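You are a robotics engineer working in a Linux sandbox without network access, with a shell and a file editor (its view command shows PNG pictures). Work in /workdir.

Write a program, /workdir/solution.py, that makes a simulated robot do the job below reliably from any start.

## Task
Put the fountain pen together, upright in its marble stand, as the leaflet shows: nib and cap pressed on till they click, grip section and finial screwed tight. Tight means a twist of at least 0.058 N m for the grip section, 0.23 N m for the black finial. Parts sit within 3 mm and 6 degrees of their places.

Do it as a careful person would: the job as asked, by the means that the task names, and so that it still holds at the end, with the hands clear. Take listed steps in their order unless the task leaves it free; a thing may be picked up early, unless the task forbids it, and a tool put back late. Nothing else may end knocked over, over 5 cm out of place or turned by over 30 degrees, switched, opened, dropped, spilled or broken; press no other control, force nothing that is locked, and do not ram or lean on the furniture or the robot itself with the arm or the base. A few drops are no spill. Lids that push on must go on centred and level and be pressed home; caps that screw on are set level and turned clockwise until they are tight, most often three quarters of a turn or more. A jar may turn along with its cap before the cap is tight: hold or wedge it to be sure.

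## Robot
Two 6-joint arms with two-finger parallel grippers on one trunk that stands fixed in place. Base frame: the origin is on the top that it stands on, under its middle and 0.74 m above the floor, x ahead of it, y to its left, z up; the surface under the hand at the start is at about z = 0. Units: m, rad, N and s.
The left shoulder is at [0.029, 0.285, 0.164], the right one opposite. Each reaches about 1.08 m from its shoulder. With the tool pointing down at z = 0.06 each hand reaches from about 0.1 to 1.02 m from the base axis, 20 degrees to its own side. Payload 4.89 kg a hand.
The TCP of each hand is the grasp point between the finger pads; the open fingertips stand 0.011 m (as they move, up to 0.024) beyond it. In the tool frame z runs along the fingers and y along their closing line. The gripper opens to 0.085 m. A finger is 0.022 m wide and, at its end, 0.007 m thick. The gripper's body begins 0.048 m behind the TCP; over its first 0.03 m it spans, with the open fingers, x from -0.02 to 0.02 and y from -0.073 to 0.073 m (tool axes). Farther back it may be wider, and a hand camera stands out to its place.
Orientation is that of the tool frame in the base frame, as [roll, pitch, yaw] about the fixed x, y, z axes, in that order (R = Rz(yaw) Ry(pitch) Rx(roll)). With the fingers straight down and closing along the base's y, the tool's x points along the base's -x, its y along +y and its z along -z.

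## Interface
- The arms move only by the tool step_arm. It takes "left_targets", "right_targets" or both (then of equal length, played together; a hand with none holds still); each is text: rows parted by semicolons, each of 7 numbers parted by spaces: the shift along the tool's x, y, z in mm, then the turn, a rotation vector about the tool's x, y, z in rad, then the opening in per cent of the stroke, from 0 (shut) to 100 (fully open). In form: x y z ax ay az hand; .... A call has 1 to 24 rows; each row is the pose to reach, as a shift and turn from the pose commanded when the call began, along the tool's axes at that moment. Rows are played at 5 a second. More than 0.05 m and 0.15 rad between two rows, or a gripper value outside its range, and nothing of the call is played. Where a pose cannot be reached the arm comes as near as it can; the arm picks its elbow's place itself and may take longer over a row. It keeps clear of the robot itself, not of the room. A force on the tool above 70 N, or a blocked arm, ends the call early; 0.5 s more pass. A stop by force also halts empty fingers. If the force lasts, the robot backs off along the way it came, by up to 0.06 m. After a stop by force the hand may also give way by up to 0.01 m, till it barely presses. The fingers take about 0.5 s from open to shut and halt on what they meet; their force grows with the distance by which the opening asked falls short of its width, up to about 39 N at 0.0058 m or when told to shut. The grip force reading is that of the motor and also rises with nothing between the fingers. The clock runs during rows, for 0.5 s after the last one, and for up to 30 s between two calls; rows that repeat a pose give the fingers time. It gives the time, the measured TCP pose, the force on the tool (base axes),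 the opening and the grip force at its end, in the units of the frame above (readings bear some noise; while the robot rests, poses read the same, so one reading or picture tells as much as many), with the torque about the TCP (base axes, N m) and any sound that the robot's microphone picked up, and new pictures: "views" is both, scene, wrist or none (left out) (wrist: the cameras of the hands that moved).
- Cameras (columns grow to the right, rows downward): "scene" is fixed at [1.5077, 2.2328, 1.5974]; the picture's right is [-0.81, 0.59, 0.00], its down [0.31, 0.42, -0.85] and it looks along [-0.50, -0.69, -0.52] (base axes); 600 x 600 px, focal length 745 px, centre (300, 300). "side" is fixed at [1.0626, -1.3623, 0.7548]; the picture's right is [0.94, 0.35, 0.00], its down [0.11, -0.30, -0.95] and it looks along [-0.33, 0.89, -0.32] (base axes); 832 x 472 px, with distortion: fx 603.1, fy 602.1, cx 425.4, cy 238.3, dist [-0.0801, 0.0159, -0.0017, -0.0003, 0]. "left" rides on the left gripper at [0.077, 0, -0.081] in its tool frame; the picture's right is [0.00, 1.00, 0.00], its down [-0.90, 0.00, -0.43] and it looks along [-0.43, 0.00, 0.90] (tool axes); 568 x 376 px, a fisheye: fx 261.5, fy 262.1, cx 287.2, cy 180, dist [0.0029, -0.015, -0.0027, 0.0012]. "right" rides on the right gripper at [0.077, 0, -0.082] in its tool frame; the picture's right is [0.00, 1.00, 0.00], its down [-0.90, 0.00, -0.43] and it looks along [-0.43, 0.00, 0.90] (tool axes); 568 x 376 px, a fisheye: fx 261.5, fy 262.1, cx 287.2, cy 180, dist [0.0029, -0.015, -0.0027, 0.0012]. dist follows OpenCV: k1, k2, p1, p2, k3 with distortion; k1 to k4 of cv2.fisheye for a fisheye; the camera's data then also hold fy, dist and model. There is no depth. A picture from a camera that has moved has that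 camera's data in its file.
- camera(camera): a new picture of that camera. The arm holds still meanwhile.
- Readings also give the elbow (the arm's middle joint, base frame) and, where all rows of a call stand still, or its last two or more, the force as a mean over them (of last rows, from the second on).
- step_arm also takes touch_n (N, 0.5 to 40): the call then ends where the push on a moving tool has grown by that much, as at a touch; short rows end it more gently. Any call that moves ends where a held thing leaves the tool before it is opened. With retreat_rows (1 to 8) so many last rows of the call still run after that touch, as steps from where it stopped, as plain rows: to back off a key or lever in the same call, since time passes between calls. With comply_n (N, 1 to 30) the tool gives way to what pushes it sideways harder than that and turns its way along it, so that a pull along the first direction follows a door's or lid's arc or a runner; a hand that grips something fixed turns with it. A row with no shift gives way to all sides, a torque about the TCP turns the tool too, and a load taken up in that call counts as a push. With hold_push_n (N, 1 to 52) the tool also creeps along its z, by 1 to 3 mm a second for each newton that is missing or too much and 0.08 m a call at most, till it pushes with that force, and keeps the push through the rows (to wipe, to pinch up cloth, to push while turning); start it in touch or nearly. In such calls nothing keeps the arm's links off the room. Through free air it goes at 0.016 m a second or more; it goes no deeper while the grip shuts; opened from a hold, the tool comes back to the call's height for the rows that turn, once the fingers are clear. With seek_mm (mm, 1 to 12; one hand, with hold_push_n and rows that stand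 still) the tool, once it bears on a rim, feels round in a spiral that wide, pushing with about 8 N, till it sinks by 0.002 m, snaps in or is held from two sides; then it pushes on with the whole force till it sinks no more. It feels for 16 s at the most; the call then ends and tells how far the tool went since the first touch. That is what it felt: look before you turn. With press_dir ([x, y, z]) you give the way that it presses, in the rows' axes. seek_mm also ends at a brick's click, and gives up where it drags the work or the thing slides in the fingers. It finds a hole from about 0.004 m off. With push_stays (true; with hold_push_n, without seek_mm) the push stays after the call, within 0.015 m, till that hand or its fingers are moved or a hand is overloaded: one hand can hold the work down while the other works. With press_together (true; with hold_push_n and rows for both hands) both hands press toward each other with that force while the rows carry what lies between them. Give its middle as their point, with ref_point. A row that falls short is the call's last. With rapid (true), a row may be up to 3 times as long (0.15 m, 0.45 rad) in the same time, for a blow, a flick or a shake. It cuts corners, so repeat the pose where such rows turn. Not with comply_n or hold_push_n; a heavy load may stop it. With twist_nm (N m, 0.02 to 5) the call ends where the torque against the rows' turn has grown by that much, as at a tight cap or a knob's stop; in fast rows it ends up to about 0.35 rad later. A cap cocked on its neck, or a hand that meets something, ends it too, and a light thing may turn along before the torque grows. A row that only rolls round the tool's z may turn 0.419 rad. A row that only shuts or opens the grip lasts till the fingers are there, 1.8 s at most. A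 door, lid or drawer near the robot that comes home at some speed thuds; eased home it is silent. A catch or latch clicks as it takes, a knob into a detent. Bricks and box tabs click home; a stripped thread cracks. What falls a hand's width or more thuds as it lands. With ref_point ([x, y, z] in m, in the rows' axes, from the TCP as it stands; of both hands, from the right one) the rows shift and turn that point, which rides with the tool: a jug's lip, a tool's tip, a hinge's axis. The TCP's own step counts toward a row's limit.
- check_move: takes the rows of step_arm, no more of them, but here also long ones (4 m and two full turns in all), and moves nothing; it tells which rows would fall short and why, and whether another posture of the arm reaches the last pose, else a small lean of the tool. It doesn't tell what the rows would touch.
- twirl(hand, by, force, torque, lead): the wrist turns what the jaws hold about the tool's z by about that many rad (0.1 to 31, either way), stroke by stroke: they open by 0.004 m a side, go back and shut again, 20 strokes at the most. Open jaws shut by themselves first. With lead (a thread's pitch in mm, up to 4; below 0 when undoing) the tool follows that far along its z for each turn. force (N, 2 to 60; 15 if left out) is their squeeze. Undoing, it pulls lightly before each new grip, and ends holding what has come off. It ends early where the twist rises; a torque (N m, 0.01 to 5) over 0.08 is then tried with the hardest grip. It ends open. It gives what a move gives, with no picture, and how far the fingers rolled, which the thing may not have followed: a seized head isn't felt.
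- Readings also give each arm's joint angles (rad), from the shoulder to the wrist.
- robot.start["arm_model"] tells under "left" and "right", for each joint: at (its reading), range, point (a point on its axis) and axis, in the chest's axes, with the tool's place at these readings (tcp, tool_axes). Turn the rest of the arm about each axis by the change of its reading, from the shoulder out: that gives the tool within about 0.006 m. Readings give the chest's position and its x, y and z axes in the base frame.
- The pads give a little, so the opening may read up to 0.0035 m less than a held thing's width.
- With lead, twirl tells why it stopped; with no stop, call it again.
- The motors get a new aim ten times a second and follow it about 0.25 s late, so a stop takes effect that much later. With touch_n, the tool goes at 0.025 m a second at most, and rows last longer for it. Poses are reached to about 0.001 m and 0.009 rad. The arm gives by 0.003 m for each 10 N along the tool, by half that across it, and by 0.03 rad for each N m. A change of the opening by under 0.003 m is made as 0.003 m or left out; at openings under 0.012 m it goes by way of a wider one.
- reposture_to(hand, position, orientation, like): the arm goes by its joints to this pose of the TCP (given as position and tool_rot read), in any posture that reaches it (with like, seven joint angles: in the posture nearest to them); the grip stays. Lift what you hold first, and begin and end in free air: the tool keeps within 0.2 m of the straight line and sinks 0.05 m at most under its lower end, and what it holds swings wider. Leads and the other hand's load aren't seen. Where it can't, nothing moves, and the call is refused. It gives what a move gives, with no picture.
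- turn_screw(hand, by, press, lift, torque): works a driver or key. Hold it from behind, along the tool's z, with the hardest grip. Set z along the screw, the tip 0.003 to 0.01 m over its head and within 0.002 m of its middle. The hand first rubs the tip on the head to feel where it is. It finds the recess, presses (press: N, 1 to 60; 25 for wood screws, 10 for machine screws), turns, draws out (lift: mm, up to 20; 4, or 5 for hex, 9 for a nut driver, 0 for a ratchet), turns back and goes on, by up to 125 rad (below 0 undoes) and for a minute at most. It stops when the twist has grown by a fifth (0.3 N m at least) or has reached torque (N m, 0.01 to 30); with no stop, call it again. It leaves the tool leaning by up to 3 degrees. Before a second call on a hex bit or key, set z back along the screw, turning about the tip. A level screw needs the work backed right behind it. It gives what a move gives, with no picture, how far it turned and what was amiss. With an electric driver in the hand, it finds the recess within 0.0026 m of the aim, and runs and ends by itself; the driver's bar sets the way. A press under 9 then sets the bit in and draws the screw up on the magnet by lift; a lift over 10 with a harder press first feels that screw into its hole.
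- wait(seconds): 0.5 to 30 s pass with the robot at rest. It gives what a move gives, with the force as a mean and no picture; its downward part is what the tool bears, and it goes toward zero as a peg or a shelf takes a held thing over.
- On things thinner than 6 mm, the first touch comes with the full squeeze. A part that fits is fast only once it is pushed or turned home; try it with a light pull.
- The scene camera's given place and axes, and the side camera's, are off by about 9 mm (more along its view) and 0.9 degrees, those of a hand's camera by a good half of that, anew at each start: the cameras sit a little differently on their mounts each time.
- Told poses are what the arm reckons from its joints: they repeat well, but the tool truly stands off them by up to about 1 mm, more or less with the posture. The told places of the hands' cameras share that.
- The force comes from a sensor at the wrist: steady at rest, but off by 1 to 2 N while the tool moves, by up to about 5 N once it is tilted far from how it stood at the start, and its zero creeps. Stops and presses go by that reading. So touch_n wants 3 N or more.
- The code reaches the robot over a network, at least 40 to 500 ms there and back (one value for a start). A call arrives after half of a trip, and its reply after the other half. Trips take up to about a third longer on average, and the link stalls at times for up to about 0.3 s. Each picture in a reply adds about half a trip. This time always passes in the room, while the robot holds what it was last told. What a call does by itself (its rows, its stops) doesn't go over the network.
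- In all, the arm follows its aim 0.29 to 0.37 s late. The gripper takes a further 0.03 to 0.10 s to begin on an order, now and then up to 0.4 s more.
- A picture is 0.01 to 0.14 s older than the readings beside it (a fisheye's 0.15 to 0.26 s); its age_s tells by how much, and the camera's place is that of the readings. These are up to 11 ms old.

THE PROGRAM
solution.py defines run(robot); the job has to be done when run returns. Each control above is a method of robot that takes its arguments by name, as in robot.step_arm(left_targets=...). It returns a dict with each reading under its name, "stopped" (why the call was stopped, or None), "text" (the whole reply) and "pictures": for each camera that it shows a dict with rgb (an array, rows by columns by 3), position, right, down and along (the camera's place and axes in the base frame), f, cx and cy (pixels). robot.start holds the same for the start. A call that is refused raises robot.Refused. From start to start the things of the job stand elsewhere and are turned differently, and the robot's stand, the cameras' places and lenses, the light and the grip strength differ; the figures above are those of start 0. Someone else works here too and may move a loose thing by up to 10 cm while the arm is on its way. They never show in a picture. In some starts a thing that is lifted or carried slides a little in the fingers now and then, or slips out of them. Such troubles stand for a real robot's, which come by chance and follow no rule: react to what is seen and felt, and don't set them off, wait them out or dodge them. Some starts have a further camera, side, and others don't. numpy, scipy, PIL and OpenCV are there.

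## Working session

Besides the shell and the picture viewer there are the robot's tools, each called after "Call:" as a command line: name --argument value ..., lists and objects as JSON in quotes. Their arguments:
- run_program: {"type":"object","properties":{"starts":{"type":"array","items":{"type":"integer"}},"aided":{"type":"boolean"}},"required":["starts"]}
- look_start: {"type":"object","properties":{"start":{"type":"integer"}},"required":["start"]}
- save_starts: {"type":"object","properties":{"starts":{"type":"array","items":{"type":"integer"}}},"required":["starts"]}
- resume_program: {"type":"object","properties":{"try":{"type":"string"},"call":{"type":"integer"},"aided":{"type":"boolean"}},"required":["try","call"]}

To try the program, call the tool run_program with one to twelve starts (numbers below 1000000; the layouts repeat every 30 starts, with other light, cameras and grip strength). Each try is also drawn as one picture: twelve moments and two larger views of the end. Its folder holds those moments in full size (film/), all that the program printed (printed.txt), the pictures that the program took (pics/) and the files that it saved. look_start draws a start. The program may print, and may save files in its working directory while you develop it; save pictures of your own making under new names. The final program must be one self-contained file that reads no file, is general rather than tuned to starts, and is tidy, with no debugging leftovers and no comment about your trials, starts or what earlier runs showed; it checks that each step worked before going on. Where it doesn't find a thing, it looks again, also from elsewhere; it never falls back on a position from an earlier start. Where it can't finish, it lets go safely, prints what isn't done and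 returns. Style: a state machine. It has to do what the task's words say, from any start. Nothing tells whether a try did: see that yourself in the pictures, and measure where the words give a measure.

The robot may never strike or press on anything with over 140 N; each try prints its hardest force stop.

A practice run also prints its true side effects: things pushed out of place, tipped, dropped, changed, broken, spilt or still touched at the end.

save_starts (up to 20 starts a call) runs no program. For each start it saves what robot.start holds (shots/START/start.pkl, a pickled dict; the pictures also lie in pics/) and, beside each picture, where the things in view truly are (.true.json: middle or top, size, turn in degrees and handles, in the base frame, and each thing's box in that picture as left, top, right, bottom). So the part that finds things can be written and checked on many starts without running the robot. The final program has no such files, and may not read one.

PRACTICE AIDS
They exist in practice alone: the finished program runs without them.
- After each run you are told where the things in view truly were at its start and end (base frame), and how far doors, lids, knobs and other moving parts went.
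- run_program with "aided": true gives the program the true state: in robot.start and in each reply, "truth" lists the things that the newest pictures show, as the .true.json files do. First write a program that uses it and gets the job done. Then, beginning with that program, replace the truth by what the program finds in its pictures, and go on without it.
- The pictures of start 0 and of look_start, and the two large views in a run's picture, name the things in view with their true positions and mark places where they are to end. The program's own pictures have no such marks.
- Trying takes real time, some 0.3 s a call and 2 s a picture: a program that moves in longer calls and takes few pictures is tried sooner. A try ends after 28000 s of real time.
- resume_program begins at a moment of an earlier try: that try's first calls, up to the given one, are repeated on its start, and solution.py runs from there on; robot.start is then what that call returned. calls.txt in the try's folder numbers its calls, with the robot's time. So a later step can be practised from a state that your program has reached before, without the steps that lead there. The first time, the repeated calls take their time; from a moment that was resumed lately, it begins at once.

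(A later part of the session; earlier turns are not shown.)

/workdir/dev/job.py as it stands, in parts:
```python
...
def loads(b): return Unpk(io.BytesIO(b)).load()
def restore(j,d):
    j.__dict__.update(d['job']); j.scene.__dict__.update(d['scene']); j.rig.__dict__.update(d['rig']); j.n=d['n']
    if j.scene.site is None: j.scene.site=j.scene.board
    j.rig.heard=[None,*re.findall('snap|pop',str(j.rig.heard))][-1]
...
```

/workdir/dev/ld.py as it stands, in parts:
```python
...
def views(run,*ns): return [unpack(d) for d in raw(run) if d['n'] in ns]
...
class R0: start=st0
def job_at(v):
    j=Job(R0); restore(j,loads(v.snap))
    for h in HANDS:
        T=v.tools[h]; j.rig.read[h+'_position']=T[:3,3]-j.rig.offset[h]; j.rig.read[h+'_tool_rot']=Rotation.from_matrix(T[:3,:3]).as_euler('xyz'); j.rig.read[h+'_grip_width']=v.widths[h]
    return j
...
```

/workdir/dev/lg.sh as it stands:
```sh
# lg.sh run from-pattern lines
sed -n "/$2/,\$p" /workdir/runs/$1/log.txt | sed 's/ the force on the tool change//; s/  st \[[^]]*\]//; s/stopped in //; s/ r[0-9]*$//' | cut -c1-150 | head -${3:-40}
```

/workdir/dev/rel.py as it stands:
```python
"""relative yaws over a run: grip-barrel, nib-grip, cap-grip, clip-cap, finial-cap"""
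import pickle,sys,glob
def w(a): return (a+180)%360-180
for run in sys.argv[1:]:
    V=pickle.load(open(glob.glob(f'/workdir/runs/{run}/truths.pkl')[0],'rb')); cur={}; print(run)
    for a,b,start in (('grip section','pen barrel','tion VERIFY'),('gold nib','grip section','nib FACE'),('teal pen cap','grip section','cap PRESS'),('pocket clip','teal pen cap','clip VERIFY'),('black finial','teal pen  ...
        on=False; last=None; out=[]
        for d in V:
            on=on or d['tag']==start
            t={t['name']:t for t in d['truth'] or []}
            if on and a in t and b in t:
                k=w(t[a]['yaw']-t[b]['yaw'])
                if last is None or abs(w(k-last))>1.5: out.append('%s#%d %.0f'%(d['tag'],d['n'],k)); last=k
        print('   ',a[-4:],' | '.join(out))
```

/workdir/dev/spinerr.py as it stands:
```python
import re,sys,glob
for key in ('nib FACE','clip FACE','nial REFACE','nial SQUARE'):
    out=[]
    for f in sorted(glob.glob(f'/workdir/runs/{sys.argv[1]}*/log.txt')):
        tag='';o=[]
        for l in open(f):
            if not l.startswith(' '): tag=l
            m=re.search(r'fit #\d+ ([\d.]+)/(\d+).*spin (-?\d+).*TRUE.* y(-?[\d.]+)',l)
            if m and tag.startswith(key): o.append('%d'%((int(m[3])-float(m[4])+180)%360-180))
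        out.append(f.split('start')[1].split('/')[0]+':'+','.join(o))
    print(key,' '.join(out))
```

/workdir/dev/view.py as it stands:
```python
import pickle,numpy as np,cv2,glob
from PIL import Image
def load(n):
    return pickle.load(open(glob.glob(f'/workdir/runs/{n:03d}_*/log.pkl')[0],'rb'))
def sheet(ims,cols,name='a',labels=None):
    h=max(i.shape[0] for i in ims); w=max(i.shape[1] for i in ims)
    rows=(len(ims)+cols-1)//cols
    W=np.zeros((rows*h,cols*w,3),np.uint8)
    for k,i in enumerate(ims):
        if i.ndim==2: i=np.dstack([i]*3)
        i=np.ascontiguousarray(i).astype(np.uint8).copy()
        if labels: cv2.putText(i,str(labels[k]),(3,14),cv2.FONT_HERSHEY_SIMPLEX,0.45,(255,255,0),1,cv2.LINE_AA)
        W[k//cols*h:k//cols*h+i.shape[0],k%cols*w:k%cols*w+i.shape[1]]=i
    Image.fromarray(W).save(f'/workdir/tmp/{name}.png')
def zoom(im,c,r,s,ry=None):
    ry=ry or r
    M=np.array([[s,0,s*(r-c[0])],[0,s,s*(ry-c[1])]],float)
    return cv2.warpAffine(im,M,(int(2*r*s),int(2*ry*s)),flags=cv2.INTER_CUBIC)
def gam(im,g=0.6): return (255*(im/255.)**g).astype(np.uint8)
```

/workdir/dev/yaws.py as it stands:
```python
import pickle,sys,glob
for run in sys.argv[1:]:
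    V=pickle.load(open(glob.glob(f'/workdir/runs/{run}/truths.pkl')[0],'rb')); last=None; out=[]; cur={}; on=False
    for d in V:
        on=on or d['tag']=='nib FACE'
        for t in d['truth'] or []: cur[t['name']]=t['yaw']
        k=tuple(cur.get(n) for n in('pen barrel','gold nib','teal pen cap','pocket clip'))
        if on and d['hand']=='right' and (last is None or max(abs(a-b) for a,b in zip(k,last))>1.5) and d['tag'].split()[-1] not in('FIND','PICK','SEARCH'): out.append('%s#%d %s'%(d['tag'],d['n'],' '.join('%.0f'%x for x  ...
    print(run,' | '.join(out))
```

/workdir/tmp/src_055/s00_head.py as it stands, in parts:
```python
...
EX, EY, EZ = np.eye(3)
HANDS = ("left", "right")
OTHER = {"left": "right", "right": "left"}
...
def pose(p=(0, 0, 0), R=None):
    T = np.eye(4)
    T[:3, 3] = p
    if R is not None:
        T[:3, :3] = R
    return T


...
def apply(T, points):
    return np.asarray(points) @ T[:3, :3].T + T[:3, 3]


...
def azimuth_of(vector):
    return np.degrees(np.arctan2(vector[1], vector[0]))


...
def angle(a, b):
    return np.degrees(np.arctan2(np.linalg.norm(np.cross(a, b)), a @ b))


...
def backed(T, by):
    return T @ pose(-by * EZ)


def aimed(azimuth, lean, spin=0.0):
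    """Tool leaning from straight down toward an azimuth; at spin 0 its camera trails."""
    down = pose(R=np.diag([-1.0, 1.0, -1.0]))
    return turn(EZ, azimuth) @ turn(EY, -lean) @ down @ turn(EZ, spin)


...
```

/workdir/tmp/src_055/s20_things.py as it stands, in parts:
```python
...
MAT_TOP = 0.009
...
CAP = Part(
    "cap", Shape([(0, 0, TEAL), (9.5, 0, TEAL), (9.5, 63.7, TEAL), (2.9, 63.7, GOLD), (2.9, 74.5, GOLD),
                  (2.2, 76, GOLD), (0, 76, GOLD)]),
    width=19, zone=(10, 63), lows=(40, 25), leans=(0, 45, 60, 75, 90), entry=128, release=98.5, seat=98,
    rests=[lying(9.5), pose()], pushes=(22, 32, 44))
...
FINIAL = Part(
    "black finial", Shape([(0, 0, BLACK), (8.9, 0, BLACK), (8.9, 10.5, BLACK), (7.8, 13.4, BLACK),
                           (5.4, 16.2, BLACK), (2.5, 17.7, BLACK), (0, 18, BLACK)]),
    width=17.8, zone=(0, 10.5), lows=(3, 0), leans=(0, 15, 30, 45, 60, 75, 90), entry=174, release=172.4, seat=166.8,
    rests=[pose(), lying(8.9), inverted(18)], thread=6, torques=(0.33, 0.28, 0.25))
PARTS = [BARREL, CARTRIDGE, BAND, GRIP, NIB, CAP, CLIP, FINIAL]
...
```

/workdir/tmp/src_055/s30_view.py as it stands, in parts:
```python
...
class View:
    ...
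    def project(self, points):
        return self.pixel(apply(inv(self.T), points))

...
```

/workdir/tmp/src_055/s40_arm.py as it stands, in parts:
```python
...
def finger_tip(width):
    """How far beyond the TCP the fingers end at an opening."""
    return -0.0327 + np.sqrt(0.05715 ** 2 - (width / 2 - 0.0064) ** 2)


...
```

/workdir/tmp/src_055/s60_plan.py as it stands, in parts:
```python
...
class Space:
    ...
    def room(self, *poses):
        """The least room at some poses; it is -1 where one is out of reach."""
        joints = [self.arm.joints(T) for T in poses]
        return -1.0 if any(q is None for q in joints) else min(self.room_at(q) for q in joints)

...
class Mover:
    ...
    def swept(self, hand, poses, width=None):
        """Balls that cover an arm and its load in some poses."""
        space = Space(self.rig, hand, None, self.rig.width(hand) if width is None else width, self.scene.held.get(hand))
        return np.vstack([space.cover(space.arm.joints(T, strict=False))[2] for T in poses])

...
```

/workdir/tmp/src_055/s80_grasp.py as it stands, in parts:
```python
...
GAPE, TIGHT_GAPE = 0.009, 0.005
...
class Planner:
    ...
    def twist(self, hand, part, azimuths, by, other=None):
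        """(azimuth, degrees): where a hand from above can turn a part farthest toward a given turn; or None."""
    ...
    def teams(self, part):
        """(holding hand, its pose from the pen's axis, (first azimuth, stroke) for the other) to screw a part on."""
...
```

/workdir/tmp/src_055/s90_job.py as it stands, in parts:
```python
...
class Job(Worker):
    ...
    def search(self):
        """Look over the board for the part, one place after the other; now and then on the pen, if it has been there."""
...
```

Call:
run_program --starts '[32,33,35,38,39,40,44,47,48,53,54,58]' --aided true

```text
start 32: the program ran to its end; ended at 575 s after 197 calls; force stops 0; side effects: none; picture: runs/055_start32/film.png
truly, at the start (base frame, m): pen barrel middle [0.545, -0.12, 0.053], turned 90.0 degrees; ink cartridge middle [0.545, -0.2, 0.05], turned 90.0 degrees; gold band middle [0.445, -0.12, 0.024], turned 90.0 degrees; pocket clip middle [0.579, 0.088, 0.018], turned 168.0 degrees; grip section middle [0.532, 0.006, 0.016], turned -11.0 degrees; gold nib middle [0.356, 0.203, 0.014], turned -41.0 degrees; teal pen cap middle [0.598, 0.164, 0.019], turned 45.0 degrees; black finial middle [0.453, 0.105, 0.018], turned -90.0 degrees; marble pen stand middle [0.455, 0.0, 0.035], turned 90.0 degrees; fountain pen board middle [0.465, 0.0, 0.03], turned 90.0 degrees
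truly, at the end (base frame, m): pen barrel middle [0.455, 0.0, 0.075], turned 90.0 degrees; ink cartridge middle [0.455, 0.0, 0.084], turned 91.0 degrees; gold band middle [0.445, -0.12, 0.024], turned 90.0 degrees; pocket clip middle [0.579, 0.088, 0.018], turned 168.0 degrees; grip section middle [0.532, 0.006, 0.016], turned -11.0 degrees; gold nib middle [0.356, 0.203, 0.014], turned -41.0 degrees; teal pen cap middle [0.598, 0.164, 0.019], turned 45.0 degrees; black finial middle [0.453, 0.105, 0.018], turned -90.0 degrees; orange peg stamp middle [0.55, 0.29, -0.211], turned 90.0 degrees; purple peg stamp middle [0.55, 0.215, -0.211], turned 90.0 degrees; marble pen stand middle [0.455, 0.0, 0.035], turned 90.0 degrees; green peg stamp middle [0.55, 0.14, -0.211], turned 90.0 degrees; fountain pen board middle [0.465, 0.0, 0.03], turned 90.0 degrees
DEV STOP idge SEARCH
calls 197 clock 575 real 1241 {'idge SEARCH': 27}

start 33: the program ran to its end; ended at 1196 s after 562 calls; force stops 0; side effects: none; picture: runs/055_start33/film.png
truly, at the start (base frame, m): pen barrel middle [0.545, -0.17, 0.053], turned 90.0 degrees; ink cartridge middle [0.545, -0.25, 0.05], turned 90.0 degrees; gold band middle [0.445, -0.17, 0.024], turned 90.0 degrees; pocket clip middle [0.495, 0.201, 0.018], turned 68.0 degrees; grip section middle [0.549, 0.022, 0.016], turned -28.0 degrees; gold nib middle [0.453, 0.214, 0.014], turned -46.0 degrees; teal pen cap middle [0.548, 0.205, 0.019], turned -32.0 degrees; black finial middle [0.617, 0.124, 0.018], turned 87.0 degrees; marble pen stand middle [0.455, -0.05, 0.035], turned 90.0 degrees; fountain pen board middle [0.465, -0.05, 0.03], turned 90.0 degrees
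truly, at the end (base frame, m): pen barrel middle [0.455, -0.05, 0.075], turned 162.0 degrees; ink cartridge middle [0.456, -0.05, 0.084], turned 156.0 degrees; gold band middle [0.455, -0.05, 0.104], turned 157.0 degrees; pocket clip middle [0.457, -0.05, 0.154], turned 89.0 degrees; grip section middle [0.455, -0.05, 0.121], turned 125.0 degrees; gold nib middle [0.455, -0.05, 0.146], turned 90.0 degrees; teal pen cap middle [0.455, -0.05, 0.145], turned 97.0 degrees; black finial middle [0.455, -0.05, 0.185], turned 82.0 degrees
The pen is put together.
calls 562 clock 1196 real 3576 {}

start 35: the program ran to its end; ended at 1223 s after 567 calls; force stops 0; side effects: none; picture: runs/055_start35/film.png
truly, at the start (base frame, m): pen barrel middle [0.545, -0.22, 0.053], turned 90.0 degrees; ink cartridge middle [0.545, -0.3, 0.05], turned 90.0 degrees; gold band middle [0.445, -0.22, 0.024], turned 90.0 degrees; pocket clip middle [0.378, -0.048, 0.018], turned -58.0 degrees; grip section middle [0.56, -0.274, 0.016], turned -7.0 degrees; gold nib middle [0.612, -0.313, 0.014], turned -1.0 degrees; teal pen cap middle [0.376, -0.151, 0.019], turned 48.0 degrees; black finial middle [0.527, 0.072, 0.018], turned -41.0 degrees; marble pen stand middle [0.455, -0.1, 0.035], turned 90.0 degrees; fountain pen board middle [0.465, -0.1, 0.03], turned 90.0 degrees; fountain pen leaflet middle [0.189, -0.1, 0.133], turned 90.0 degrees
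truly, at the end (base frame, m): pen barrel middle [0.456, -0.101, 0.075], turned 78.0 degrees; ink cartridge middle [0.456, -0.101, 0.084], turned 123.0 degrees; gold band middle [0.456, -0.1, 0.104], turned 87.0 degrees; pocket clip middle [0.458, -0.101, 0.154], turned 90.0 degrees; grip section middle [0.456, -0.101, 0.121], turned 1.0 degrees; gold nib middle [0.456, -0.101, 0.146], turned 91.0 degrees; teal pen cap middle [0.456, -0.101, 0.145], turned 97.0 degrees; black finial middle [0.456, -0.101, 0.185], turned -130.0 degrees
The pen is put together.
calls 567 clock 1223 real 3528 {'nial RECOVER': 1}

start 38: the program ran to its end; ended at 1201 s after 574 calls; force stops 0; side effects: none; picture: runs/055_start38/film.png
truly, at the start (base frame, m): pen barrel middle [0.595, -0.02, 0.053], turned 90.0 degrees; ink cartridge middle [0.595, -0.1, 0.05], turned 90.0 degrees; gold band middle [0.495, -0.02, 0.024], turned 90.0 degrees; pocket clip middle [0.628, -0.069, 0.018], turned 10.0 degrees; grip section middle [0.589, 0.036, 0.016], turned 48.0 degrees; gold nib middle [0.568, 0.124, 0.014], turned -19.0 degrees; teal pen cap middle [0.65, 0.252, 0.019], turned 37.0 degrees; black finial middle [0.463, 0.333, 0.018], turned -105.0 degrees; marble pen stand middle [0.505, 0.1, 0.035], turned 90.0 degrees; fountain pen board middle [0.515, 0.1, 0.03], turned 90.0 degrees; fountain pen leaflet middle [0.239, 0.1, 0.133], turned 90.0 degrees
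truly, at the end (base frame, m): pen barrel middle [0.505, 0.1, 0.075], turned -126.0 degrees; ink cartridge middle [0.506, 0.1, 0.084], turned -131.0 degrees; gold band middle [0.506, 0.099, 0.104], turned -123.0 degrees; pocket clip middle [0.507, 0.1, 0.154], turned 90.0 degrees; grip section middle [0.505, 0.1, 0.121], turned 91.0 degrees; gold nib middle [0.505, 0.1, 0.146], turned 98.0 degrees; teal pen cap middle [0.505, 0.1, 0.145], turned 111.0 degrees; black finial middle [0.505, 0.1, 0.185], turned -92.0 degrees
The pen is put together.
calls 574 clock 1201 real 3512 {'nib LAY_DOWN': 1}

start 39: the program ran to its end; ended at 1516 s after 646 calls; force stops 0; side effects: none; picture: runs/055_start39/film.png
truly, at the start (base frame, m): pen barrel middle [0.595, -0.12, 0.053], turned 90.0 degrees; ink cartridge middle [0.595, -0.2, 0.05], turned 90.0 degrees; gold band middle [0.495, -0.12, 0.024], turned 90.0 degrees; pocket clip middle [0.531, -0.181, 0.018], turned -58.0 degrees; grip section middle [0.423, 0.134, 0.016], turned 0.0 degrees; gold nib middle [0.428, 0.091, 0.014], turned -87.0 degrees; teal pen cap middle [0.631, 0.109, 0.019], turned -65.0 degrees; black finial middle [0.622, 0.263, 0.018], turned -17.0 degrees; marble pen stand middle [0.505, 0.0, 0.035], turned 90.0 degrees; fountain pen board middle [0.515, 0.0, 0.03], turned 90.0 degrees; fountain pen leaflet middle [0.239, 0.0, 0.133], turned 90.0 degrees
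truly, at the end (base frame, m): pen barrel middle [0.505, 0.0, 0.075], turned 130.0 degrees; ink cartridge middle [0.505, 0.0, 0.084], turned 126.0 degrees; gold band middle [0.505, -0.001, 0.104], turned 134.0 degrees; pocket clip middle [0.506, 0.0, 0.154], turned 75.0 degrees; grip section middle [0.505, 0.0, 0.121], turned 87.0 degrees; teal pen cap middle [0.505, 0.0, 0.145], turned -120.0 degrees; black finial middle [0.505, 0.0, 0.191], turned -11.0 degrees; marble pen stand middle [0.505, 0.0, 0.035], turned 90.0 degrees; fountain pen board middle [0.515, 0.0, 0.03], turned 90.0 degrees; fountain pen leaflet middle [0.239, 0.0, 0.133], turned 90.0 degrees; stamp carousel board middle [0.5, 0.0, -0.239], turned 90.0 degrees; green peg stamp middle [0.6, 0.14, -0.211], turned 90.0 degrees; brass knob middle [0.61, -0.25, -0.223], turned 90.0 degrees
DEV STOP nial VERIFY
calls 646 clock 1516 real 3834 {'nial RECOVER': 7}

start 40: the program ran to its end; ended at 1296 s after 513 calls; force stops 0; side effects: none; picture: runs/055_start40/film.png
truly, at the start (base frame, m): pen barrel middle [0.545, -0.07, 0.053], turned 90.0 degrees; ink cartridge middle [0.545, -0.15, 0.05], turned 90.0 degrees; gold band middle [0.445, -0.07, 0.024], turned 90.0 degrees; pocket clip middle [0.471, -0.134, 0.018], turned 142.0 degrees; grip section middle [0.392, 0.005, 0.016], turned 20.0 degrees; gold nib middle [0.404, -0.113, 0.014], turned 65.0 degrees; teal pen cap middle [0.549, 0.325, 0.019], turned 122.0 degrees; black finial middle [0.379, 0.293, 0.018], turned 53.0 degrees; marble pen stand middle [0.455, 0.05, 0.035], turned 90.0 degrees; fountain pen board middle [0.465, 0.05, 0.03], turned 90.0 degrees; fountain pen leaflet middle [0.189, 0.05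, 0.133], turned 90.0 degrees
truly, at the end (base frame, m): pen barrel middle [0.454, 0.049, 0.075], turned -156.0 degrees; ink cartridge middle [0.454, 0.049, 0.084], turned -153.0 degrees; pocket clip middle [0.456, 0.049, 0.154], turned 88.0 degrees; grip section middle [0.454, 0.049, 0.121], turned 49.0 degrees; gold nib middle [0.454, 0.049, 0.146], turned 93.0 degrees; teal pen cap middle [0.454, 0.049, 0.145], turned -127.0 degrees; black finial middle [0.454, 0.049, 0.185], turned 62.0 degrees
The pen is put together.
calls 513 clock 1295 real 3819 {'cap LAY_DOWN': 1, 'cap RECOVER': 1, 'cap SEARCH': 2}

start 44: the program ran to its end; ended at 1061 s after 542 calls; force stops 0; side effects: none; picture: runs/055_start44/film.png
truly, at the start (base frame, m): pen barrel middle [0.545, -0.12, 0.053], turned 90.0 degrees; ink cartridge middle [0.545, -0.2, 0.05], turned 90.0 degrees; gold band middle [0.445, -0.12, 0.024], turned 90.0 degrees; pocket clip middle [0.37, 0.251, 0.018], turned 113.0 degrees; grip section middle [0.497, 0.106, 0.016], turned -9.0 degrees; gold nib middle [0.482, 0.257, 0.014], turned -59.0 degrees; teal pen cap middle [0.555, -0.024, 0.019], turned 140.0 degrees; black finial middle [0.384, -0.04, 0.018], turned 125.0 degrees; marble pen stand middle [0.455, 0.0, 0.035], turned 90.0 degrees; fountain pen board middle [0.465, 0.0, 0.03], turned 90.0 degrees; fountain pen leaflet middle [0.189, 0.0, 0.133], turned 90.0 degrees
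truly, at the end (base frame, m): pen barrel middle [0.455, -0.001, 0.075], turned 79.0 degrees; ink cartridge middle [0.455, -0.001, 0.084], turned 75.0 degrees; gold band middle [0.456, -0.001, 0.104], turned 79.0 degrees; pocket clip middle [0.457, -0.001, 0.154], turned 91.0 degrees; grip section middle [0.455, -0.001, 0.121], turned 25.0 degrees; gold nib middle [0.455, -0.001, 0.146], turned 90.0 degrees; teal pen cap middle [0.455, -0.001, 0.145], turned 124.0 degrees; black finial middle [0.455, -0.001, 0.185], turned 133.0 degrees
The pen is put together.
calls 542 clock 1061 real 3329 {}

start 47: the program ran to its end; ended at 1226 s after 568 calls; force stops 0; side effects: none; picture: runs/055_start47/film.png
truly, at the start (base frame, m): pen barrel middle [0.545, -0.22, 0.053], turned 90.0 degrees; ink cartridge middle [0.545, -0.3, 0.05], turned 90.0 degrees; gold band middle [0.445, -0.22, 0.024], turned 90.0 degrees; pocket clip middle [0.448, 0.147, 0.018], turned 150.0 degrees; grip section middle [0.352, -0.211, 0.016], turned -90.0 degrees; gold nib middle [0.392, -0.211, 0.014], turned 2.0 degrees; teal pen cap middle [0.566, 0.148, 0.019], turned -82.0 degrees; black finial middle [0.494, 0.086, 0.018], turned -30.0 degrees; fountain pen leaflet middle [0.189, -0.1, 0.133], turned 90.0 degrees; marble pen stand middle [0.455, -0.1, 0.035], turned 90.0 degrees; fountain pen board middle [0.465, -0.1, 0.03], turned 90.0 degrees
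truly, at the end (base frame, m): pen barrel middle [0.454, -0.1, 0.075], turned 143.0 degrees; ink cartridge middle [0.454, -0.1, 0.084], turned 140.0 degrees; gold band middle [0.455, -0.1, 0.104], turned 143.0 degrees; pocket clip middle [0.456, -0.1, 0.154], turned 90.0 degrees; grip section middle [0.454, -0.1, 0.121], turned 58.0 degrees; teal pen cap middle [0.454, -0.1, 0.145], turned -180.0 degrees; black finial middle [0.454, -0.1, 0.185], turned -20.0 degrees
The pen is put together.
calls 568 clock 1226 real 3587 {}

start 48: the program ran to its end; ended at 1530 s after 648 calls; force stops 0; side effects: none; picture: runs/055_start48/film.png
truly, at the start (base frame, m): pen barrel middle [0.595, -0.12, 0.053], turned 90.0 degrees; ink cartridge middle [0.595, -0.2, 0.05], turned 90.0 degrees; gold band middle [0.495, -0.12, 0.024], turned 90.0 degrees; pocket clip middle [0.66, 0.21, 0.018], turned 123.0 degrees; grip section middle [0.434, 0.053, 0.016], turned 15.0 degrees; gold nib middle [0.678, 0.072, 0.014], turned 61.0 degrees; teal pen cap middle [0.423, 0.224, 0.019], turned 7.0 degrees; black finial middle [0.551, 0.27, 0.018], turned 0.0 degrees; marble pen stand middle [0.505, 0.0, 0.035], turned 90.0 degrees; fountain pen board middle [0.515, 0.0, 0.03], turned 90.0 degrees; fountain pen leaflet middle [0.239, 0.0, 0.133], turned 90.0 degrees
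truly, at the end (base frame, m): pen barrel middle [0.505, 0.0, 0.075], turned 121.0 degrees; ink cartridge middle [0.505, 0.001, 0.084], turned 131.0 degrees; gold band middle [0.505, 0.001, 0.104], turned 126.0 degrees; pocket clip middle [0.506, 0.0, 0.154], turned 105.0 degrees; grip section middle [0.505, 0.0, 0.121], turned -48.0 degrees; gold nib middle [0.505, 0.0, 0.146], turned 104.0 degrees; teal pen cap middle [0.505, 0.0, 0.145], turned -149.0 degrees; black finial middle [0.505, 0.0, 0.191], turned 16.0 degrees; marble pen stand middle [0.505, 0.0, 0.035], turned 90.0 degrees; fountain pen board middle [0.515, 0.0, 0.03], turned 90.0 degrees; fountain pen leaflet middle [0.239, 0.0, 0.133], turned 90.0 degrees; stamp carousel board middle [0.5, 0.0, -0.239], turned 90.0 degrees
DEV STOP nial VERIFY
calls 648 clock 1530 real 4011 {'nial RECOVER': 7}

start 53: the program ran to its end; ended at 1472 s after 559 calls; force stops 0; side effects: none; picture: runs/055_start53/film.png
truly, at the start (base frame, m): pen barrel middle [0.545, -0.12, 0.053], turned 90.0 degrees; ink cartridge middle [0.545, -0.2, 0.05], turned 90.0 degrees; gold band middle [0.445, -0.12, 0.024], turned 90.0 degrees; pocket clip middle [0.592, -0.147, 0.018], turned 146.0 degrees; grip section middle [0.379, -0.129, 0.016], turned -27.0 degrees; gold nib middle [0.369, -0.067, 0.014], turned -6.0 degrees; teal pen cap middle [0.628, 0.092, 0.019], turned -139.0 degrees; black finial middle [0.608, 0.0, 0.018], turned -162.0 degrees; marble pen stand middle [0.455, 0.0, 0.035], turned 90.0 degrees; fountain pen board middle [0.465, 0.0, 0.03], turned 90.0 degrees
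truly, at the end (base frame, m): pen barrel middle [0.455, 0.0, 0.075], turned 88.0 degrees; ink cartridge middle [0.455, 0.0, 0.084], turned 122.0 degrees; pocket clip middle [0.457, 0.0, 0.154], turned 90.0 degrees; grip section middle [0.455, 0.0, 0.121], turned -48.0 degrees; teal pen cap middle [0.455, 0.0, 0.145], turned 78.0 degrees; black finial middle [0.455, 0.0, 0.185], turned -157.0 degrees
The pen is put together.
calls 559 clock 1472 real 4257 {'nib LAY_DOWN': 1}

start 54: the program ran to its end; ended at 1465 s after 638 calls; force stops 0; side effects: none; picture: runs/055_start54/film.png
truly, at the start (base frame, m): pen barrel middle [0.595, -0.12, 0.053], turned 90.0 degrees; ink cartridge middle [0.595, -0.2, 0.05], turned 90.0 degrees; gold band middle [0.495, -0.12, 0.024], turned 90.0 degrees; pocket clip middle [0.417, -0.174, 0.018], turned 65.0 degrees; grip section middle [0.459, -0.239, 0.016], turned -39.0 degrees; gold nib middle [0.557, 0.071, 0.014], turned 60.0 degrees; teal pen cap middle [0.556, 0.153, 0.019], turned -150.0 degrees; black finial middle [0.4, -0.052, 0.018], turned 18.0 degrees; marble pen stand middle [0.505, 0.0, 0.035], turned 90.0 degrees; fountain pen board middle [0.515, 0.0, 0.03], turned 90.0 degrees; fountain pen leaflet middle [0.239, 0.0, 0.133], turned 90.0 degrees
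truly, at the end (base frame, m): pen barrel middle [0.505, 0.0, 0.075], turned 132.0 degrees; ink cartridge middle [0.505, 0.0, 0.084], turned 123.0 degrees; gold band middle [0.505, 0.0, 0.104], turned 130.0 degrees; pocket clip middle [0.506, 0.0, 0.154], turned 105.0 degrees; grip section middle [0.505, 0.0, 0.121], turned 25.0 degrees; gold nib middle [0.505, 0.0, 0.146], turned 107.0 degrees; teal pen cap middle [0.505, 0.0, 0.145], turned -150.0 degrees; black finial middle [0.505, 0.0, 0.191], turned 34.0 degrees; marble pen stand middle [0.505, 0.0, 0.035], turned 90.0 degrees; fountain pen board middle [0.515, 0.0, 0.03], turned 90.0 degrees; fountain pen leaflet middle [0.239, 0.0, 0.133], turned 90.0 degrees; stamp carousel board middle [0.5, 0.0, -0.239], turned 90.0 degrees
DEV STOP nial VERIFY
calls 638 clock 1465 real 3764 {'band LAY_DOWN': 1, 'nial RECOVER': 7}

start 58: the program ran to its end; ended at 1536 s after 646 calls; force stops 0; side effects: none; picture: runs/055_start58/film.png
truly, at the start (base frame, m): pen barrel middle [0.545, -0.17, 0.053], turned 90.0 degrees; ink cartridge middle [0.545, -0.25, 0.05], turned 90.0 degrees; gold band middle [0.445, -0.17, 0.024], turned 90.0 degrees; pocket clip middle [0.556, 0.23, 0.018], turned -121.0 degrees; grip section middle [0.369, -0.175, 0.016], turned -32.0 degrees; gold nib middle [0.615, -0.224, 0.014], turned 26.0 degrees; teal pen cap middle [0.593, -0.091, 0.019], turned 57.0 degrees; black finial middle [0.469, 0.228, 0.018], turned -45.0 degrees; marble pen stand middle [0.455, -0.05, 0.035], turned 90.0 degrees; fountain pen board middle [0.465, -0.05, 0.03], turned 90.0 degrees; fountain pen leaflet middle [0.189, -0.05, 0.133], turned 90.0 degrees
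truly, at the end (base frame, m): pen barrel middle [0.456, -0.05, 0.075], turned 133.0 degrees; ink cartridge middle [0.456, -0.051, 0.084], turned 133.0 degrees; gold band middle [0.457, -0.051, 0.104], turned 133.0 degrees; pocket clip middle [0.458, -0.051, 0.154], turned 91.0 degrees; grip section middle [0.456, -0.05, 0.121], turned 145.0 degrees; teal pen cap middle [0.456, -0.05, 0.145], turned 87.0 degrees; black finial middle [0.456, -0.05, 0.185], turned -47.0 degrees
The pen is put together.
calls 646 clock 1536 real 4215 {'tion RECOVER': 3, 'tion SEARCH': 2, 'tion LAY_DOWN': 1, 'nib LAY_DOWN': 1}
```

```bash
cd /workdir; bash dev/lg.sh 055_start32 "^idge FIND" 34; for s in 39 48 54 35; do echo == $s; bash dev/lg.sh 055_start$s "^nial HOLD" 14; done; python dev/spinerr.py 055
```

```text
idge FIND #51 t126
  seen idge 0.71(0)
idge PICK #58 t146
  grasp right 3.0 (0.0, 0.0, 0.057, 0.011) open 16
  w7.1
idge CARRY #64 t160
idge ALIGN #67 t175
  fit #69 0.64/76 all 0.75 [ -0.6   1.8 120. ] tilt 0.6 spin -0 dhold [-0.5  0.8 -0.6] 0 st [-0.5  0. ] TRUE z120 t0 y0.0
idge ALIGN #71 t178
  fit #73 0.63/75 all 0.72 [ -0.7   0.5 110.2] tilt 0.3 spin -0 dhold [-0.3  0.2  0.2] 0 st [-0.1  0.2] TRUE z110 t0 y0.0
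idge INSERT #81 t187
idge VERIFY #85 t198
  fit #87 0.31/9 all 0.73 [-0.  -0.  39.1] tilt 0.1 spin 0 TRUE z38 t0 y1.0
idge VERIFY #93 t234
  fit #95 0.33/12 all 0.77 [-0.1  0.  38.7] tilt 0.2 spin -0 TRUE z38 t0 y1.0
idge VERIFY #97 t247
  fit #99 0.34/12 all 0.80 [-0.  -0.1 38. ] tilt 0.4 spin -0 TRUE z38 t0 y1.0
idge SEARCH #99 t247
  seen band 0.92(1), nial 0.84(2), idge 0.01(53)
idge SEARCH #105 t281
  seen band 1.03(1), tion 0.59(0), idge 0.00(219)
idge SEARCH #107 t286
  seen nial 0.84(0), clip 0.38(15), idge 0.00(108)
idge SEARCH #110 t295
  seen band 0.95(1), idge 0.00(219)
idge SEARCH #114 t309
  seen  nib 0.79(1), idge 0.03(99)
idge SEARCH #118 t320
  seen tion 0.85(1), idge 0.00(219)
idge SEARCH #121 t330
idge VERIFY #121 t330
  fit #123 0.15/5 all 0.38 [-14.8  -8.5  98.4] tilt 24.8 spin -2 TRUE z38 t0 y1.0
idge VERIFY #127 t357
  fit #129 0.23/9 all 0.77 [ 0.   0.  39.2] tilt 0.0 spin 0 TRUE z38 t0 y1.0
== 39
nial HOLD #458 t1042
  fit #465 0.62/71 all 0.83 [  0.1   0.  172.6] tilt 0.4 spin 10 TRUE z173 t0 y-97.0
  TROUBLE the right jaws shut to 21.5 mm, not 19.0
nial RECOVER #472 t1092
nial VERIFY #472 t1092
  fit #474 0.69/79 all 0.83 [  0.1   0.  172.7] tilt 0.2 spin 10 TRUE z173 t0 y-98.0
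nial REFACE #474 t1092
  fit #477 0.91/96 all 0.84 [ -0.4   0.2 161.8] tilt 0.4 spin -10 TRUE z122 t0 y-12.0
nial REFACE #485 t1121
  fit #488 0.96/79 all 0.84 [ -0.1   0.  161.6] tilt 0.4 spin 2 TRUE z122 t0 y-2.0
nial HOLD #488 t1122
  fit #496 0.72/84 all 0.85 [  0.1   0.1 172.6] tilt 0.3 spin 10 TRUE z173 t0 y-92.0
  TROUBLE the right jaws shut to 21.5 mm, not 19.0
nial RECOVER #502 t1168
== 48
nial HOLD #476 t1057
  fit #483 0.84/108 all 0.83 [ -0.2  -0.  172.8] tilt 0.2 spin 0 TRUE z173 t0 y-90.0
  TROUBLE the left jaws shut to 22.0 mm, not 19.0
nial RECOVER #489 t1107
nial VERIFY #489 t1107
  fit #491 0.82/107 all 0.83 [  0.1   0.  173. ] tilt 0.4 spin 0 TRUE z173 t0 y-87.0
nial REFACE #491 t1107
  fit #494 0.89/84 all 0.85 [ -0.5  -0.3 161.6] tilt 0.4 spin -0 TRUE z122 t0 y3.0
nial HOLD #494 t1120
  fit #502 0.83/108 all 0.83 [  0.1   0.2 173. ] tilt 0.4 spin 0 TRUE z173 t0 y-87.0
  TROUBLE the left jaws shut to 22.0 mm, not 19.0
nial RECOVER #514 t1174
nial VERIFY #514 t1174
  fit #516 0.84/110 all 0.83 [  0.    0.1 173. ] tilt 0.3 spin 0 TRUE z173 t0 y-84.0
== 54
nial HOLD #478 t1049
  fit #486 0.79/103 all 0.81 [  0.    0.  173.1] tilt 0.1 spin 0 TRUE z173 t0 y-72.0
  TROUBLE the left jaws shut to 21.8 mm, not 19.0
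nial RECOVER #497 t1097
nial VERIFY #497 t1097
  fit #499 0.82/104 all 0.82 [  0.    0.2 173.1] tilt 0.4 spin -0 TRUE z173 t0 y-69.0
nial REFACE #499 t1097
  fit #502 0.94/88 all 0.83 [ -0.6  -0.3 161.8] tilt 0.1 spin 3 TRUE z122 t0 y2.0
nial REFACE #514 t1131
  fit #517 0.95/85 all 0.84 [ -0.2  -0.5 161.7] tilt 0.4 spin -2 TRUE z122 t0 y0.0
nial HOLD #517 t1132
  fit #525 0.78/101 all 0.81 [  0.    0.3 173.1] tilt 0.1 spin -0 TRUE z173 t0 y-69.0
  TROUBLE the left jaws shut to 21.8 mm, not 19.0
nial RECOVER #537 t1182
== 35
nial HOLD #468 t1012
  fit #474 0.77/90 all 0.83 [ -0.2   0.  172.8] tilt 0.1 spin 0 TRUE z173 t0 y-222.0
nial SCREW #480 t1044
  fit #482 0.72/80 all 0.74 [ -1.3  -0.5 172.5] tilt 0.6 spin 0 TRUE z173 t0 y-222.0
nial SCREW #505 t1092
  fit #507 0.78/85 all 0.77 [ -0.9  -0.2 170.5] tilt 0.4 spin 0 TRUE z171 t0 y57.0
nial SCREW #523 t1131
  fit #525 0.62/69 all 0.71 [  0.    0.2 166.8] tilt 0.4 spin -0 TRUE z169 t1 y-22.0
  #538 row 5 (right hand): the torque grew by the amount  F[0.1, -0.6, -0.4] T[0.17, -0.04, -0.14] w18.0
nial TIGHTEN #539 t1162
  #540 row 11 (right hand): the torque grew by the amoun  F[0.1, -0.8, 0.0] T[0.01, 0.01, -0.19] w18.0
nial SQUARE #545 t1177
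  fit #549 0.83/141 all 0.79 [ -0.   -0.3 161.9] tilt 0.6 spin -3 TRUE z122 t0 y-3.0
nial SQUARE #562 t1209
nib FACE 32: 33:-1,0 35:-1 38:0,-1 39:-3,-1,-1 40:0,1 44:1 47:-2,0,0 48:1,0 53:0 54:0,-1 58:2,-2,-1
clip FACE 32: 33:0,-2 35:1,-1,-1 38:1,2 39:0 40:0,1 44:1,-1,0 47:0,-1 48:-1,-1 53:0,-1 54:0 58:-2,-2
nial REFACE 32: 33:-1 35:-2,-3,-3 38:0 39:0,2,4,3,0,-1,-1,0,2,3 40:0 44:-1 47:-4,-5,-7 48:0,-3,2,-2,-3,1,-5,-5,-6 53:0 54:1,-1,1,-2,-3,-1,0,-8,-3 58:-2,-3
nial SQUARE 32: 33:0,0 35:0,0 38:0,0 39: 40:2,1 44:-1,0 47:0,0 48: 53:0,0 54: 58:-1,0
```

```bash
cd /workdir/dev; cat r1.py; cat > s1.py <<'EOF'
exec(open('/workdir/dev/ld.py').read())
import sys
ims=[];lab=[]
for v in views(sys.argv[1],*map(int,sys.argv[3:])):
    j=job_at(v); c=v.project(apply(j.scene.stand,[0,0,float(sys.argv[2])])); d=np.linalg.norm(v.T[:3,3]-apply(j.scene.stand,[0,0,float(sys.argv[2])]))
    r=int(max(261*0.02/d,12)); ims.append(cv2.resize(zoom(v.rgb.astype(np.uint8),c,r,150/r),(300,300))); lab.append('%d %s %.2f'%(v.n,v.hand,d))
sheet(ims,4,'a',lab)
EOF
PYTHONWARNINGS=ignore python s1.py 055_start32 0.107 86 87 94 95 98 99 128 129
```

```text
exec(open('/workdir/dev/ld.py').read())
import sys
run=sys.argv[1]; ns=list(map(int,sys.argv[2:])); ims=[]
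for n in ns:
    V=views(run,n-1,n); j=job_at(V[-1]); sc=j.scene; part=j.part; held=part not in sc.pen
    rest=part.seat+(MM if part.pushes else part.thread)
    f=j.best_fit(V,j.hand,part,[sc.held[j.hand][1] if held else shifted(sc.pen[part],(rest-sc.pen[part][2,3])*EZ)],1)
    for v,(cam,fitted,rest_) in zip(V,f.arrange(f.x)):
        kept=v.T; v.T=cam; c=v.project(apply(f.axis,[0,0,(part.entry+part.seat)/2+0.004])); d=np.linalg.norm(cam[:3,3]-apply(f.axis,[0,0,part.entry])); v.T=kept
        r=int(0.024/d*262); ims.append(cv2.resize(draw(v,fitted,rest_,c=c,r=r,s=6,cam=cam),(380,380)))
    print(n,f.support_of(part),[ (t['centre'],t['tilt']) for v in V for t in [tru(v,part)] if t][:1],[t['centre'] for v in V for t in [tru(v,BARREL)] if t][:1])
rows=[np.hstack(ims[i:i+4]+[ims[0]*0]*(4-len(ims[i:i+4]))) for i in range(0,len(ims),4)]
Image.fromarray(np.vstack(rows)).save('/workdir/tmp/r1.png')
```

View /workdir/tmp/a.png

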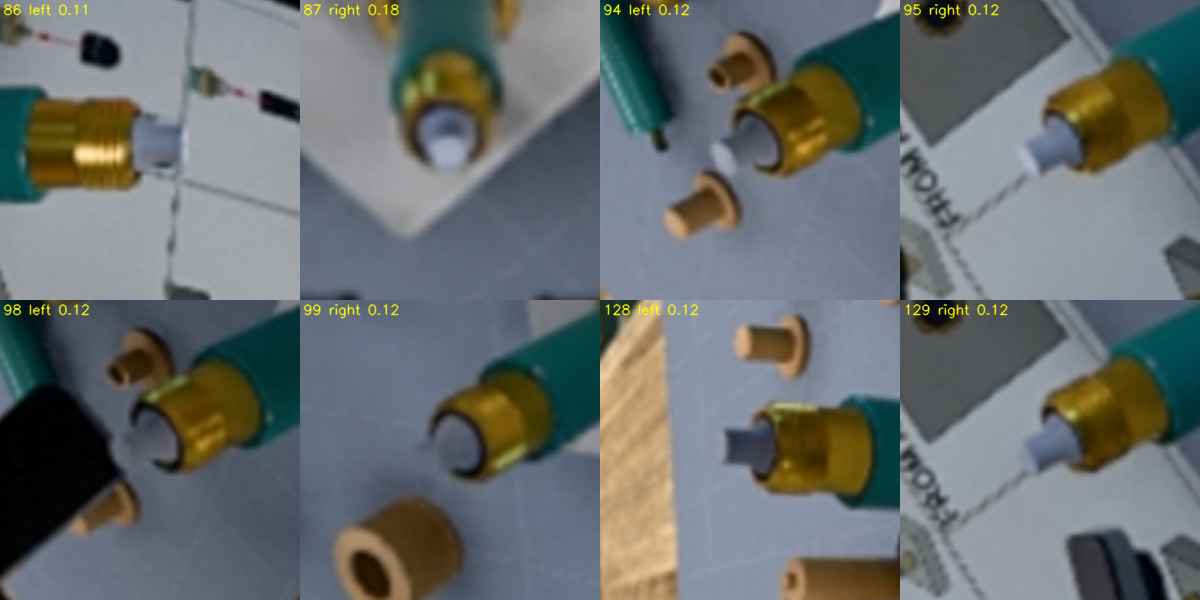

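```bash
cd /workdir; cat > dev/supp.py <<'EOF'
import re,sys,glob,collections
D=collections.defaultdict(list)
for r in sys.argv[1:]:
  for f in sorted(glob.glob(f'/workdir/runs/{r}*/log.txt')):
    tag=''
    for l in open(f):
        if not l.startswith(' '): tag=' '.join(l.split()[:2])
        m=re.search(r'fit #\d+ ([\d.]+)/(\d+)',l)
        if m: D[tag].append((float(m[1]),f.split('start')[1].split('/')[0]))
for k,v in D.items():
    v.sort(); print('%-13s n%3d med %.2f low'%(k,len(v),v[len(v)//2][0]),' '.join('%.2f(%s)'%x for x in v[:7]))
EOF
python dev/supp.py 052 055; cd dev; cat > s2.py <<'EOF'
exec(open('/workdir/dev/ld.py').read())
import sys
for s in (33,35,38,39,40,44,47,48,53,54,58):
    D=pickle.load(open(f'/workdir/runs/055_start{s}/states.pkl','rb'))
    state,d=loads([b for t,n,b in D['states'] if t=='nial HOLD'][0]); j=Job(R0); restore(j,d)
    T=j.planner.teams(FINIAL); h,H,way=T[0]; z=H[:3,2]; a=apply(H,[0,0,finger_tip(CAP.width)-0.01])
    print(s,j.scene.stand[:2,3].round(3),h,'az %.0f lean %.0f z %.1f'%(azimuth_of(z),angle(z,-EZ),a[2]*1e3),way,[n for t,n,b in D['states'] if t=='nial SCREW'][:1],flush=True)
EOF
PYTHONWARNINGS=ignore python s2.py
```

```text
rrel ALIGN    n 45 med 0.69 low 0.56(32) 0.58(39) 0.60(40) 0.60(43) 0.62(51) 0.62(54) 0.63(40)
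rrel VERIFY   n 22 med 0.76 low 0.64(57) 0.69(42) 0.70(43) 0.71(48) 0.72(38) 0.72(55) 0.73(34)
idge ALIGN    n 53 med 0.63 low 0.52(54) 0.53(54) 0.55(53) 0.56(45) 0.57(45) 0.58(33) 0.58(42)
idge VERIFY   n 37 med 0.45 low 0.11(39) 0.15(32) 0.23(32) 0.29(38) 0.31(32) 0.33(32) 0.34(32)
band ALIGN    n 47 med 0.78 low 0.34(54) 0.48(48) 0.54(44) 0.70(54) 0.72(38) 0.72(53) 0.73(38)
band VERIFY   n 21 med 0.90 low 0.74(47) 0.77(43) 0.80(38) 0.85(54) 0.85(55) 0.85(56) 0.86(35)
tion ALIGN    n 44 med 0.85 low 0.70(47) 0.73(39) 0.74(50) 0.76(39) 0.76(42) 0.76(47) 0.77(49)
tion VERIFY   n 25 med 0.84 low 0.56(58) 0.67(54) 0.71(39) 0.71(58) 0.74(58) 0.75(55) 0.78(42)
tion HOLD     n 21 med 0.87 low 0.77(55) 0.77(56) 0.80(49) 0.81(38) 0.84(34) 0.84(47) 0.85(43)
tion SCREW    n 42 med 0.83 low 0.74(55) 0.75(55) 0.76(45) 0.78(43) 0.79(42) 0.79(56) 0.79(57)
nib ALIGN     n 45 med 0.69 low 0.37(53) 0.42(33) 0.46(39) 0.48(34) 0.50(39) 0.50(39) 0.51(48)
nib VERIFY    n 21 med 0.73 low 0.57(43) 0.61(34) 0.67(48) 0.70(57) 0.71(35) 0.71(39) 0.71(45)
nib PRESS     n 23 med 0.82 low 0.44(34) 0.50(34) 0.61(43) 0.68(45) 0.69(40) 0.70(48) 0.71(56)
nib FACE      n 52 med 0.77 low 0.62(47) 0.63(45) 0.67(42) 0.67(55) 0.68(45) 0.68(54) 0.71(34)
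cap ALIGN     n 42 med 0.75 low 0.60(35) 0.61(43) 0.62(58) 0.65(40) 0.67(49) 0.68(43) 0.68(58)
cap VERIFY    n 21 med 0.81 low 0.71(58) 0.74(34) 0.74(43) 0.74(54) 0.75(51) 0.76(55) 0.77(39)
cap PRESS     n 21 med 0.83 low 0.77(43) 0.77(53) 0.80(54) 0.80(55) 0.80(58) 0.81(40) 0.82(39)
clip ALIGN    n 42 med 0.74 low 0.58(53) 0.59(58) 0.60(58) 0.61(44) 0.61(48) 0.64(43) 0.64(44)
clip VERIFY   n 21 med 0.85 low 0.59(43) 0.66(53) 0.70(33) 0.72(58) 0.76(44) 0.77(45) 0.78(35)
clip FACE     n 43 med 0.90 low 0.78(53) 0.82(53) 0.83(34) 0.84(48) 0.84(49) 0.85(35) 0.86(38)
nial ALIGN    n 42 med 0.86 low 0.57(53) 0.70(50) 0.72(53) 0.73(35) 0.75(43) 0.78(33) 0.78(55)
nial VERIFY   n 39 med 0.82 low 0.63(53) 0.66(39) 0.67(39) 0.69(39) 0.69(39) 0.70(54) 0.72(39)
nial REFACE   n 58 med 0.90 low 0.75(40) 0.77(38) 0.78(34) 0.78(45) 0.78(56) 0.79(43) 0.80(42)
nial HOLD     n 39 med 0.74 low 0.55(53) 0.58(56) 0.60(42) 0.62(39) 0.64(55) 0.65(40) 0.68(39)
nial SCREW    n 54 med 0.66 low 0.53(53) 0.53(55) 0.54(45) 0.54(53) 0.55(58) 0.56(43) 0.57(44)
nial SQUARE   n 35 med 0.84 low 0.81(43) 0.81(57) 0.81(57) 0.82(43) 0.82(47) 0.82(49) 0.82(58)
33 [ 0.455 -0.05 ] left az -160 lean 90 z 116.0 (np.int64(30), np.int64(-160)) [473]
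35 [ 0.455 -0.1  ] left az -160 lean 90 z 116.0 (np.int64(20), np.int64(-160)) [480]
38 [0.504 0.1  ] right az 144 lean 90 z 116.0 (np.int64(340), np.int64(-160)) [479]
39 [0.504 0.   ] right az 72 lean 78 z 116.0 (np.int64(310), np.int64(-120)) []
40 [0.455 0.049] right az 144 lean 90 z 116.0 (np.int64(330), np.int64(-160)) [432]
44 [ 0.455 -0.001] left az -120 lean 90 z 110.0 (np.int64(30), np.int64(-160)) [440]
47 [ 0.455 -0.1  ] left az -160 lean 90 z 116.0 (np.int64(20), np.int64(-160)) [483]
48 [0.505 0.   ] left az -72 lean 78 z 116.0 (np.int64(350), np.int64(-120)) []
53 [ 0.455 -0.001] left az -120 lean 90 z 110.0 (np.int64(30), np.int64(-160)) [468]
54 [ 0.505 -0.   ] left az -72 lean 78 z 116.0 (np.int64(350), np.int64(-120)) []
58 [ 0.455 -0.05 ] left az -160 lean 90 z 116.0 (np.int64(30), np.int64(-160)) [551]
```

```bash
cd /workdir/dev; cat > r9.py <<'EOF'
exec(open('/workdir/dev/ld.py').read())
import sys
for x,y in eval(sys.argv[1]):
    j=Job(R0); sc=j.scene; sc.site=sc.board=sc.stand=pose([x,y,MAT_TOP]); sc.untouched=set()
    for p in PARTS: sc.pen[p]=pose((p.seat+(p.thread if p is FINIAL else 0))*EZ)
    print(x,y)
    for hand in HANDS:
        space=j.mover.space(hand,CAP.width+2*GAPE,sc.pen)
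        for spin in (180,0):
          for lean in (90,80,70,60,52):
            ok=[]
            for az in [*range(-24,25,6),*range(156,205,6)]:
                H=pose(0.12*EZ)@backed(aimed(az,lean,spin),finger_tip(CAP.width)-0.01)
                r=space.room(*[sc.stand@backed(H,b) for b in (0,0.02,0.04)])
                if r>0.005:
                    way=j.planner.twist(OTHER[hand],FINIAL,np.arange(0,360,30),-160,j.mover.swept(hand,[sc.stand@H],CAP.width+GAPE))
                    if way and way[1]<=-60: ok.append('%d(%d,%d)'%(az,r*1e3,-way[1]))
            if ok: print('  ',hand,spin,lean,' '.join(ok),flush=True)
EOF
export OMP_NUM_THREADS=1 PYTHONWARNINGS=ignore; timeout 560 python r9.py "[(0.455,0),(0.455,0.05),(0.455,0.1)]" > ../tmp/sa.txt & timeout 560 python r9.py "[(0.505,0),(0.505,0.05),(0.505,0.1)]" > ../tmp/sb.txt; wait; cat ../tmp/sa.txt ../tmp/sb.txt; cd ..; python dev/rel.py 055_start38 055_start40 055_start44 055_start53; python dev/yaws.py 055_start38
```

```text
0.455 0
0.455 0.05
   right 180 90 156(24,160) 162(18,160) 168(11,160)
   right 180 80 156(27,160) 162(21,160) 168(15,160) 174(8,160)
   right 180 70 156(33,60) 162(26,60) 168(19,80) 174(12,80)
   right 0 80 156(27,160)
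   right 0 70 156(33,160) 162(26,160) 168(19,160) 174(12,160)
   right 0 60 156(40,60) 162(33,60) 168(25,80) 174(17,70) 180(9,70)
0.455 0.1
   right 180 90 156(50,160) 162(50,160)
   right 180 80 156(56,160) 162(56,160) 168(48,160)
   right 180 70 156(55,60) 162(55,60) 168(52,80) 174(43,80)
   right 0 80 156(34,160) 162(34,160)
   right 0 70 156(55,160) 162(55,160) 168(52,160) 174(43,160)
   right 0 60 156(54,60) 162(54,60) 168(54,80) 174(48,70) 180(39,70)
0.505 0
   left 0 60 204(5,70)
0.505 0.05
   right 180 90 156(11,160)
   right 180 80 156(15,160) 162(7,160)
   right 180 70 156(23,60) 162(13,60)
   right 0 80 156(15,160)
   right 0 70 156(23,160) 162(13,160)
   right 0 60 156(34,60) 162(23,60) 168(10,80)
0.505 0.1
   right 180 80 156(47,160)
   right 180 70 156(55,60) 162(44,60)
   right 0 80 156(34,160)
   right 0 70 156(55,160) 162(44,160)
   right 0 60 156(54,60) 162(51,60) 168(38,80)
055_start38
    tion tion VERIFY#168 -135 | tion SCREW#207 173 | nib FIND#238 -143
     nib nib FACE#306 7
     cap cap PRESS#360 20
    clip clip VERIFY#402 -18 | clip FACE#429 -16 | nial SCREW#480 -20 | nial SCREW#503 -22
    nial nial VERIFY#462 151 | nial SCREW#503 69 | nial SCREW#523 -10 | nial SQUARE#550 157
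055_start40
    tion tion VERIFY#138 -144 | tion SCREW#178 165 | nib FIND#205 -155
     nib nib FACE#247 44
     cap cap PRESS#327 -176
    clip clip VERIFY#364 -138 | clip FACE#385 -142 | nial SCREW#433 -144
    nial nial VERIFY#414 -177 | nial SCREW#458 102 | nial SCREW#476 18 | nial SQUARE#498 -171
055_start44
    tion tion VERIFY#155 -42 | tion SCREW#202 -125 | nib FIND#232 -54
     nib nib FACE#272 65
     cap cap PRESS#307 99
    clip clip VERIFY#348 -64 | clip FACE#371 -35 | clip FACE#385 -33
    nial nial VERIFY#419 4 | nial SCREW#466 -76 | nial SCREW#489 -156 | nial SQUARE#521 9
055_start53
    tion tion VERIFY#187 -136 | tion SCREW#228 143 | nib FIND#258 -137
     nib nib FACE#325 136
     cap cap PRESS#364 127
    clip clip VERIFY#402 22 | clip FACE#423 12
    nial nial VERIFY#452 119 | nial SCREW#490 39 | nial SCREW#510 -41 | nial SQUARE#542 125
055_start38 nib FACE#307 91 -45 37 10 | nib FACE#324 -133 91 37 10 | cap ALIGN#344 -133 91 104 10 | clip ALIGN#386 -133 91 104 88 | clip VERIFY#403 -133 91 104 86 | clip FACE#430 -133 91 104 88 | nial SCREW#481 -133 91 104 84 | nial SCREW#504 -134 90 104 82 | nial SQUARE#551 -136 88 101 80 | nial SQUARE#572 -126 98 111 90
```

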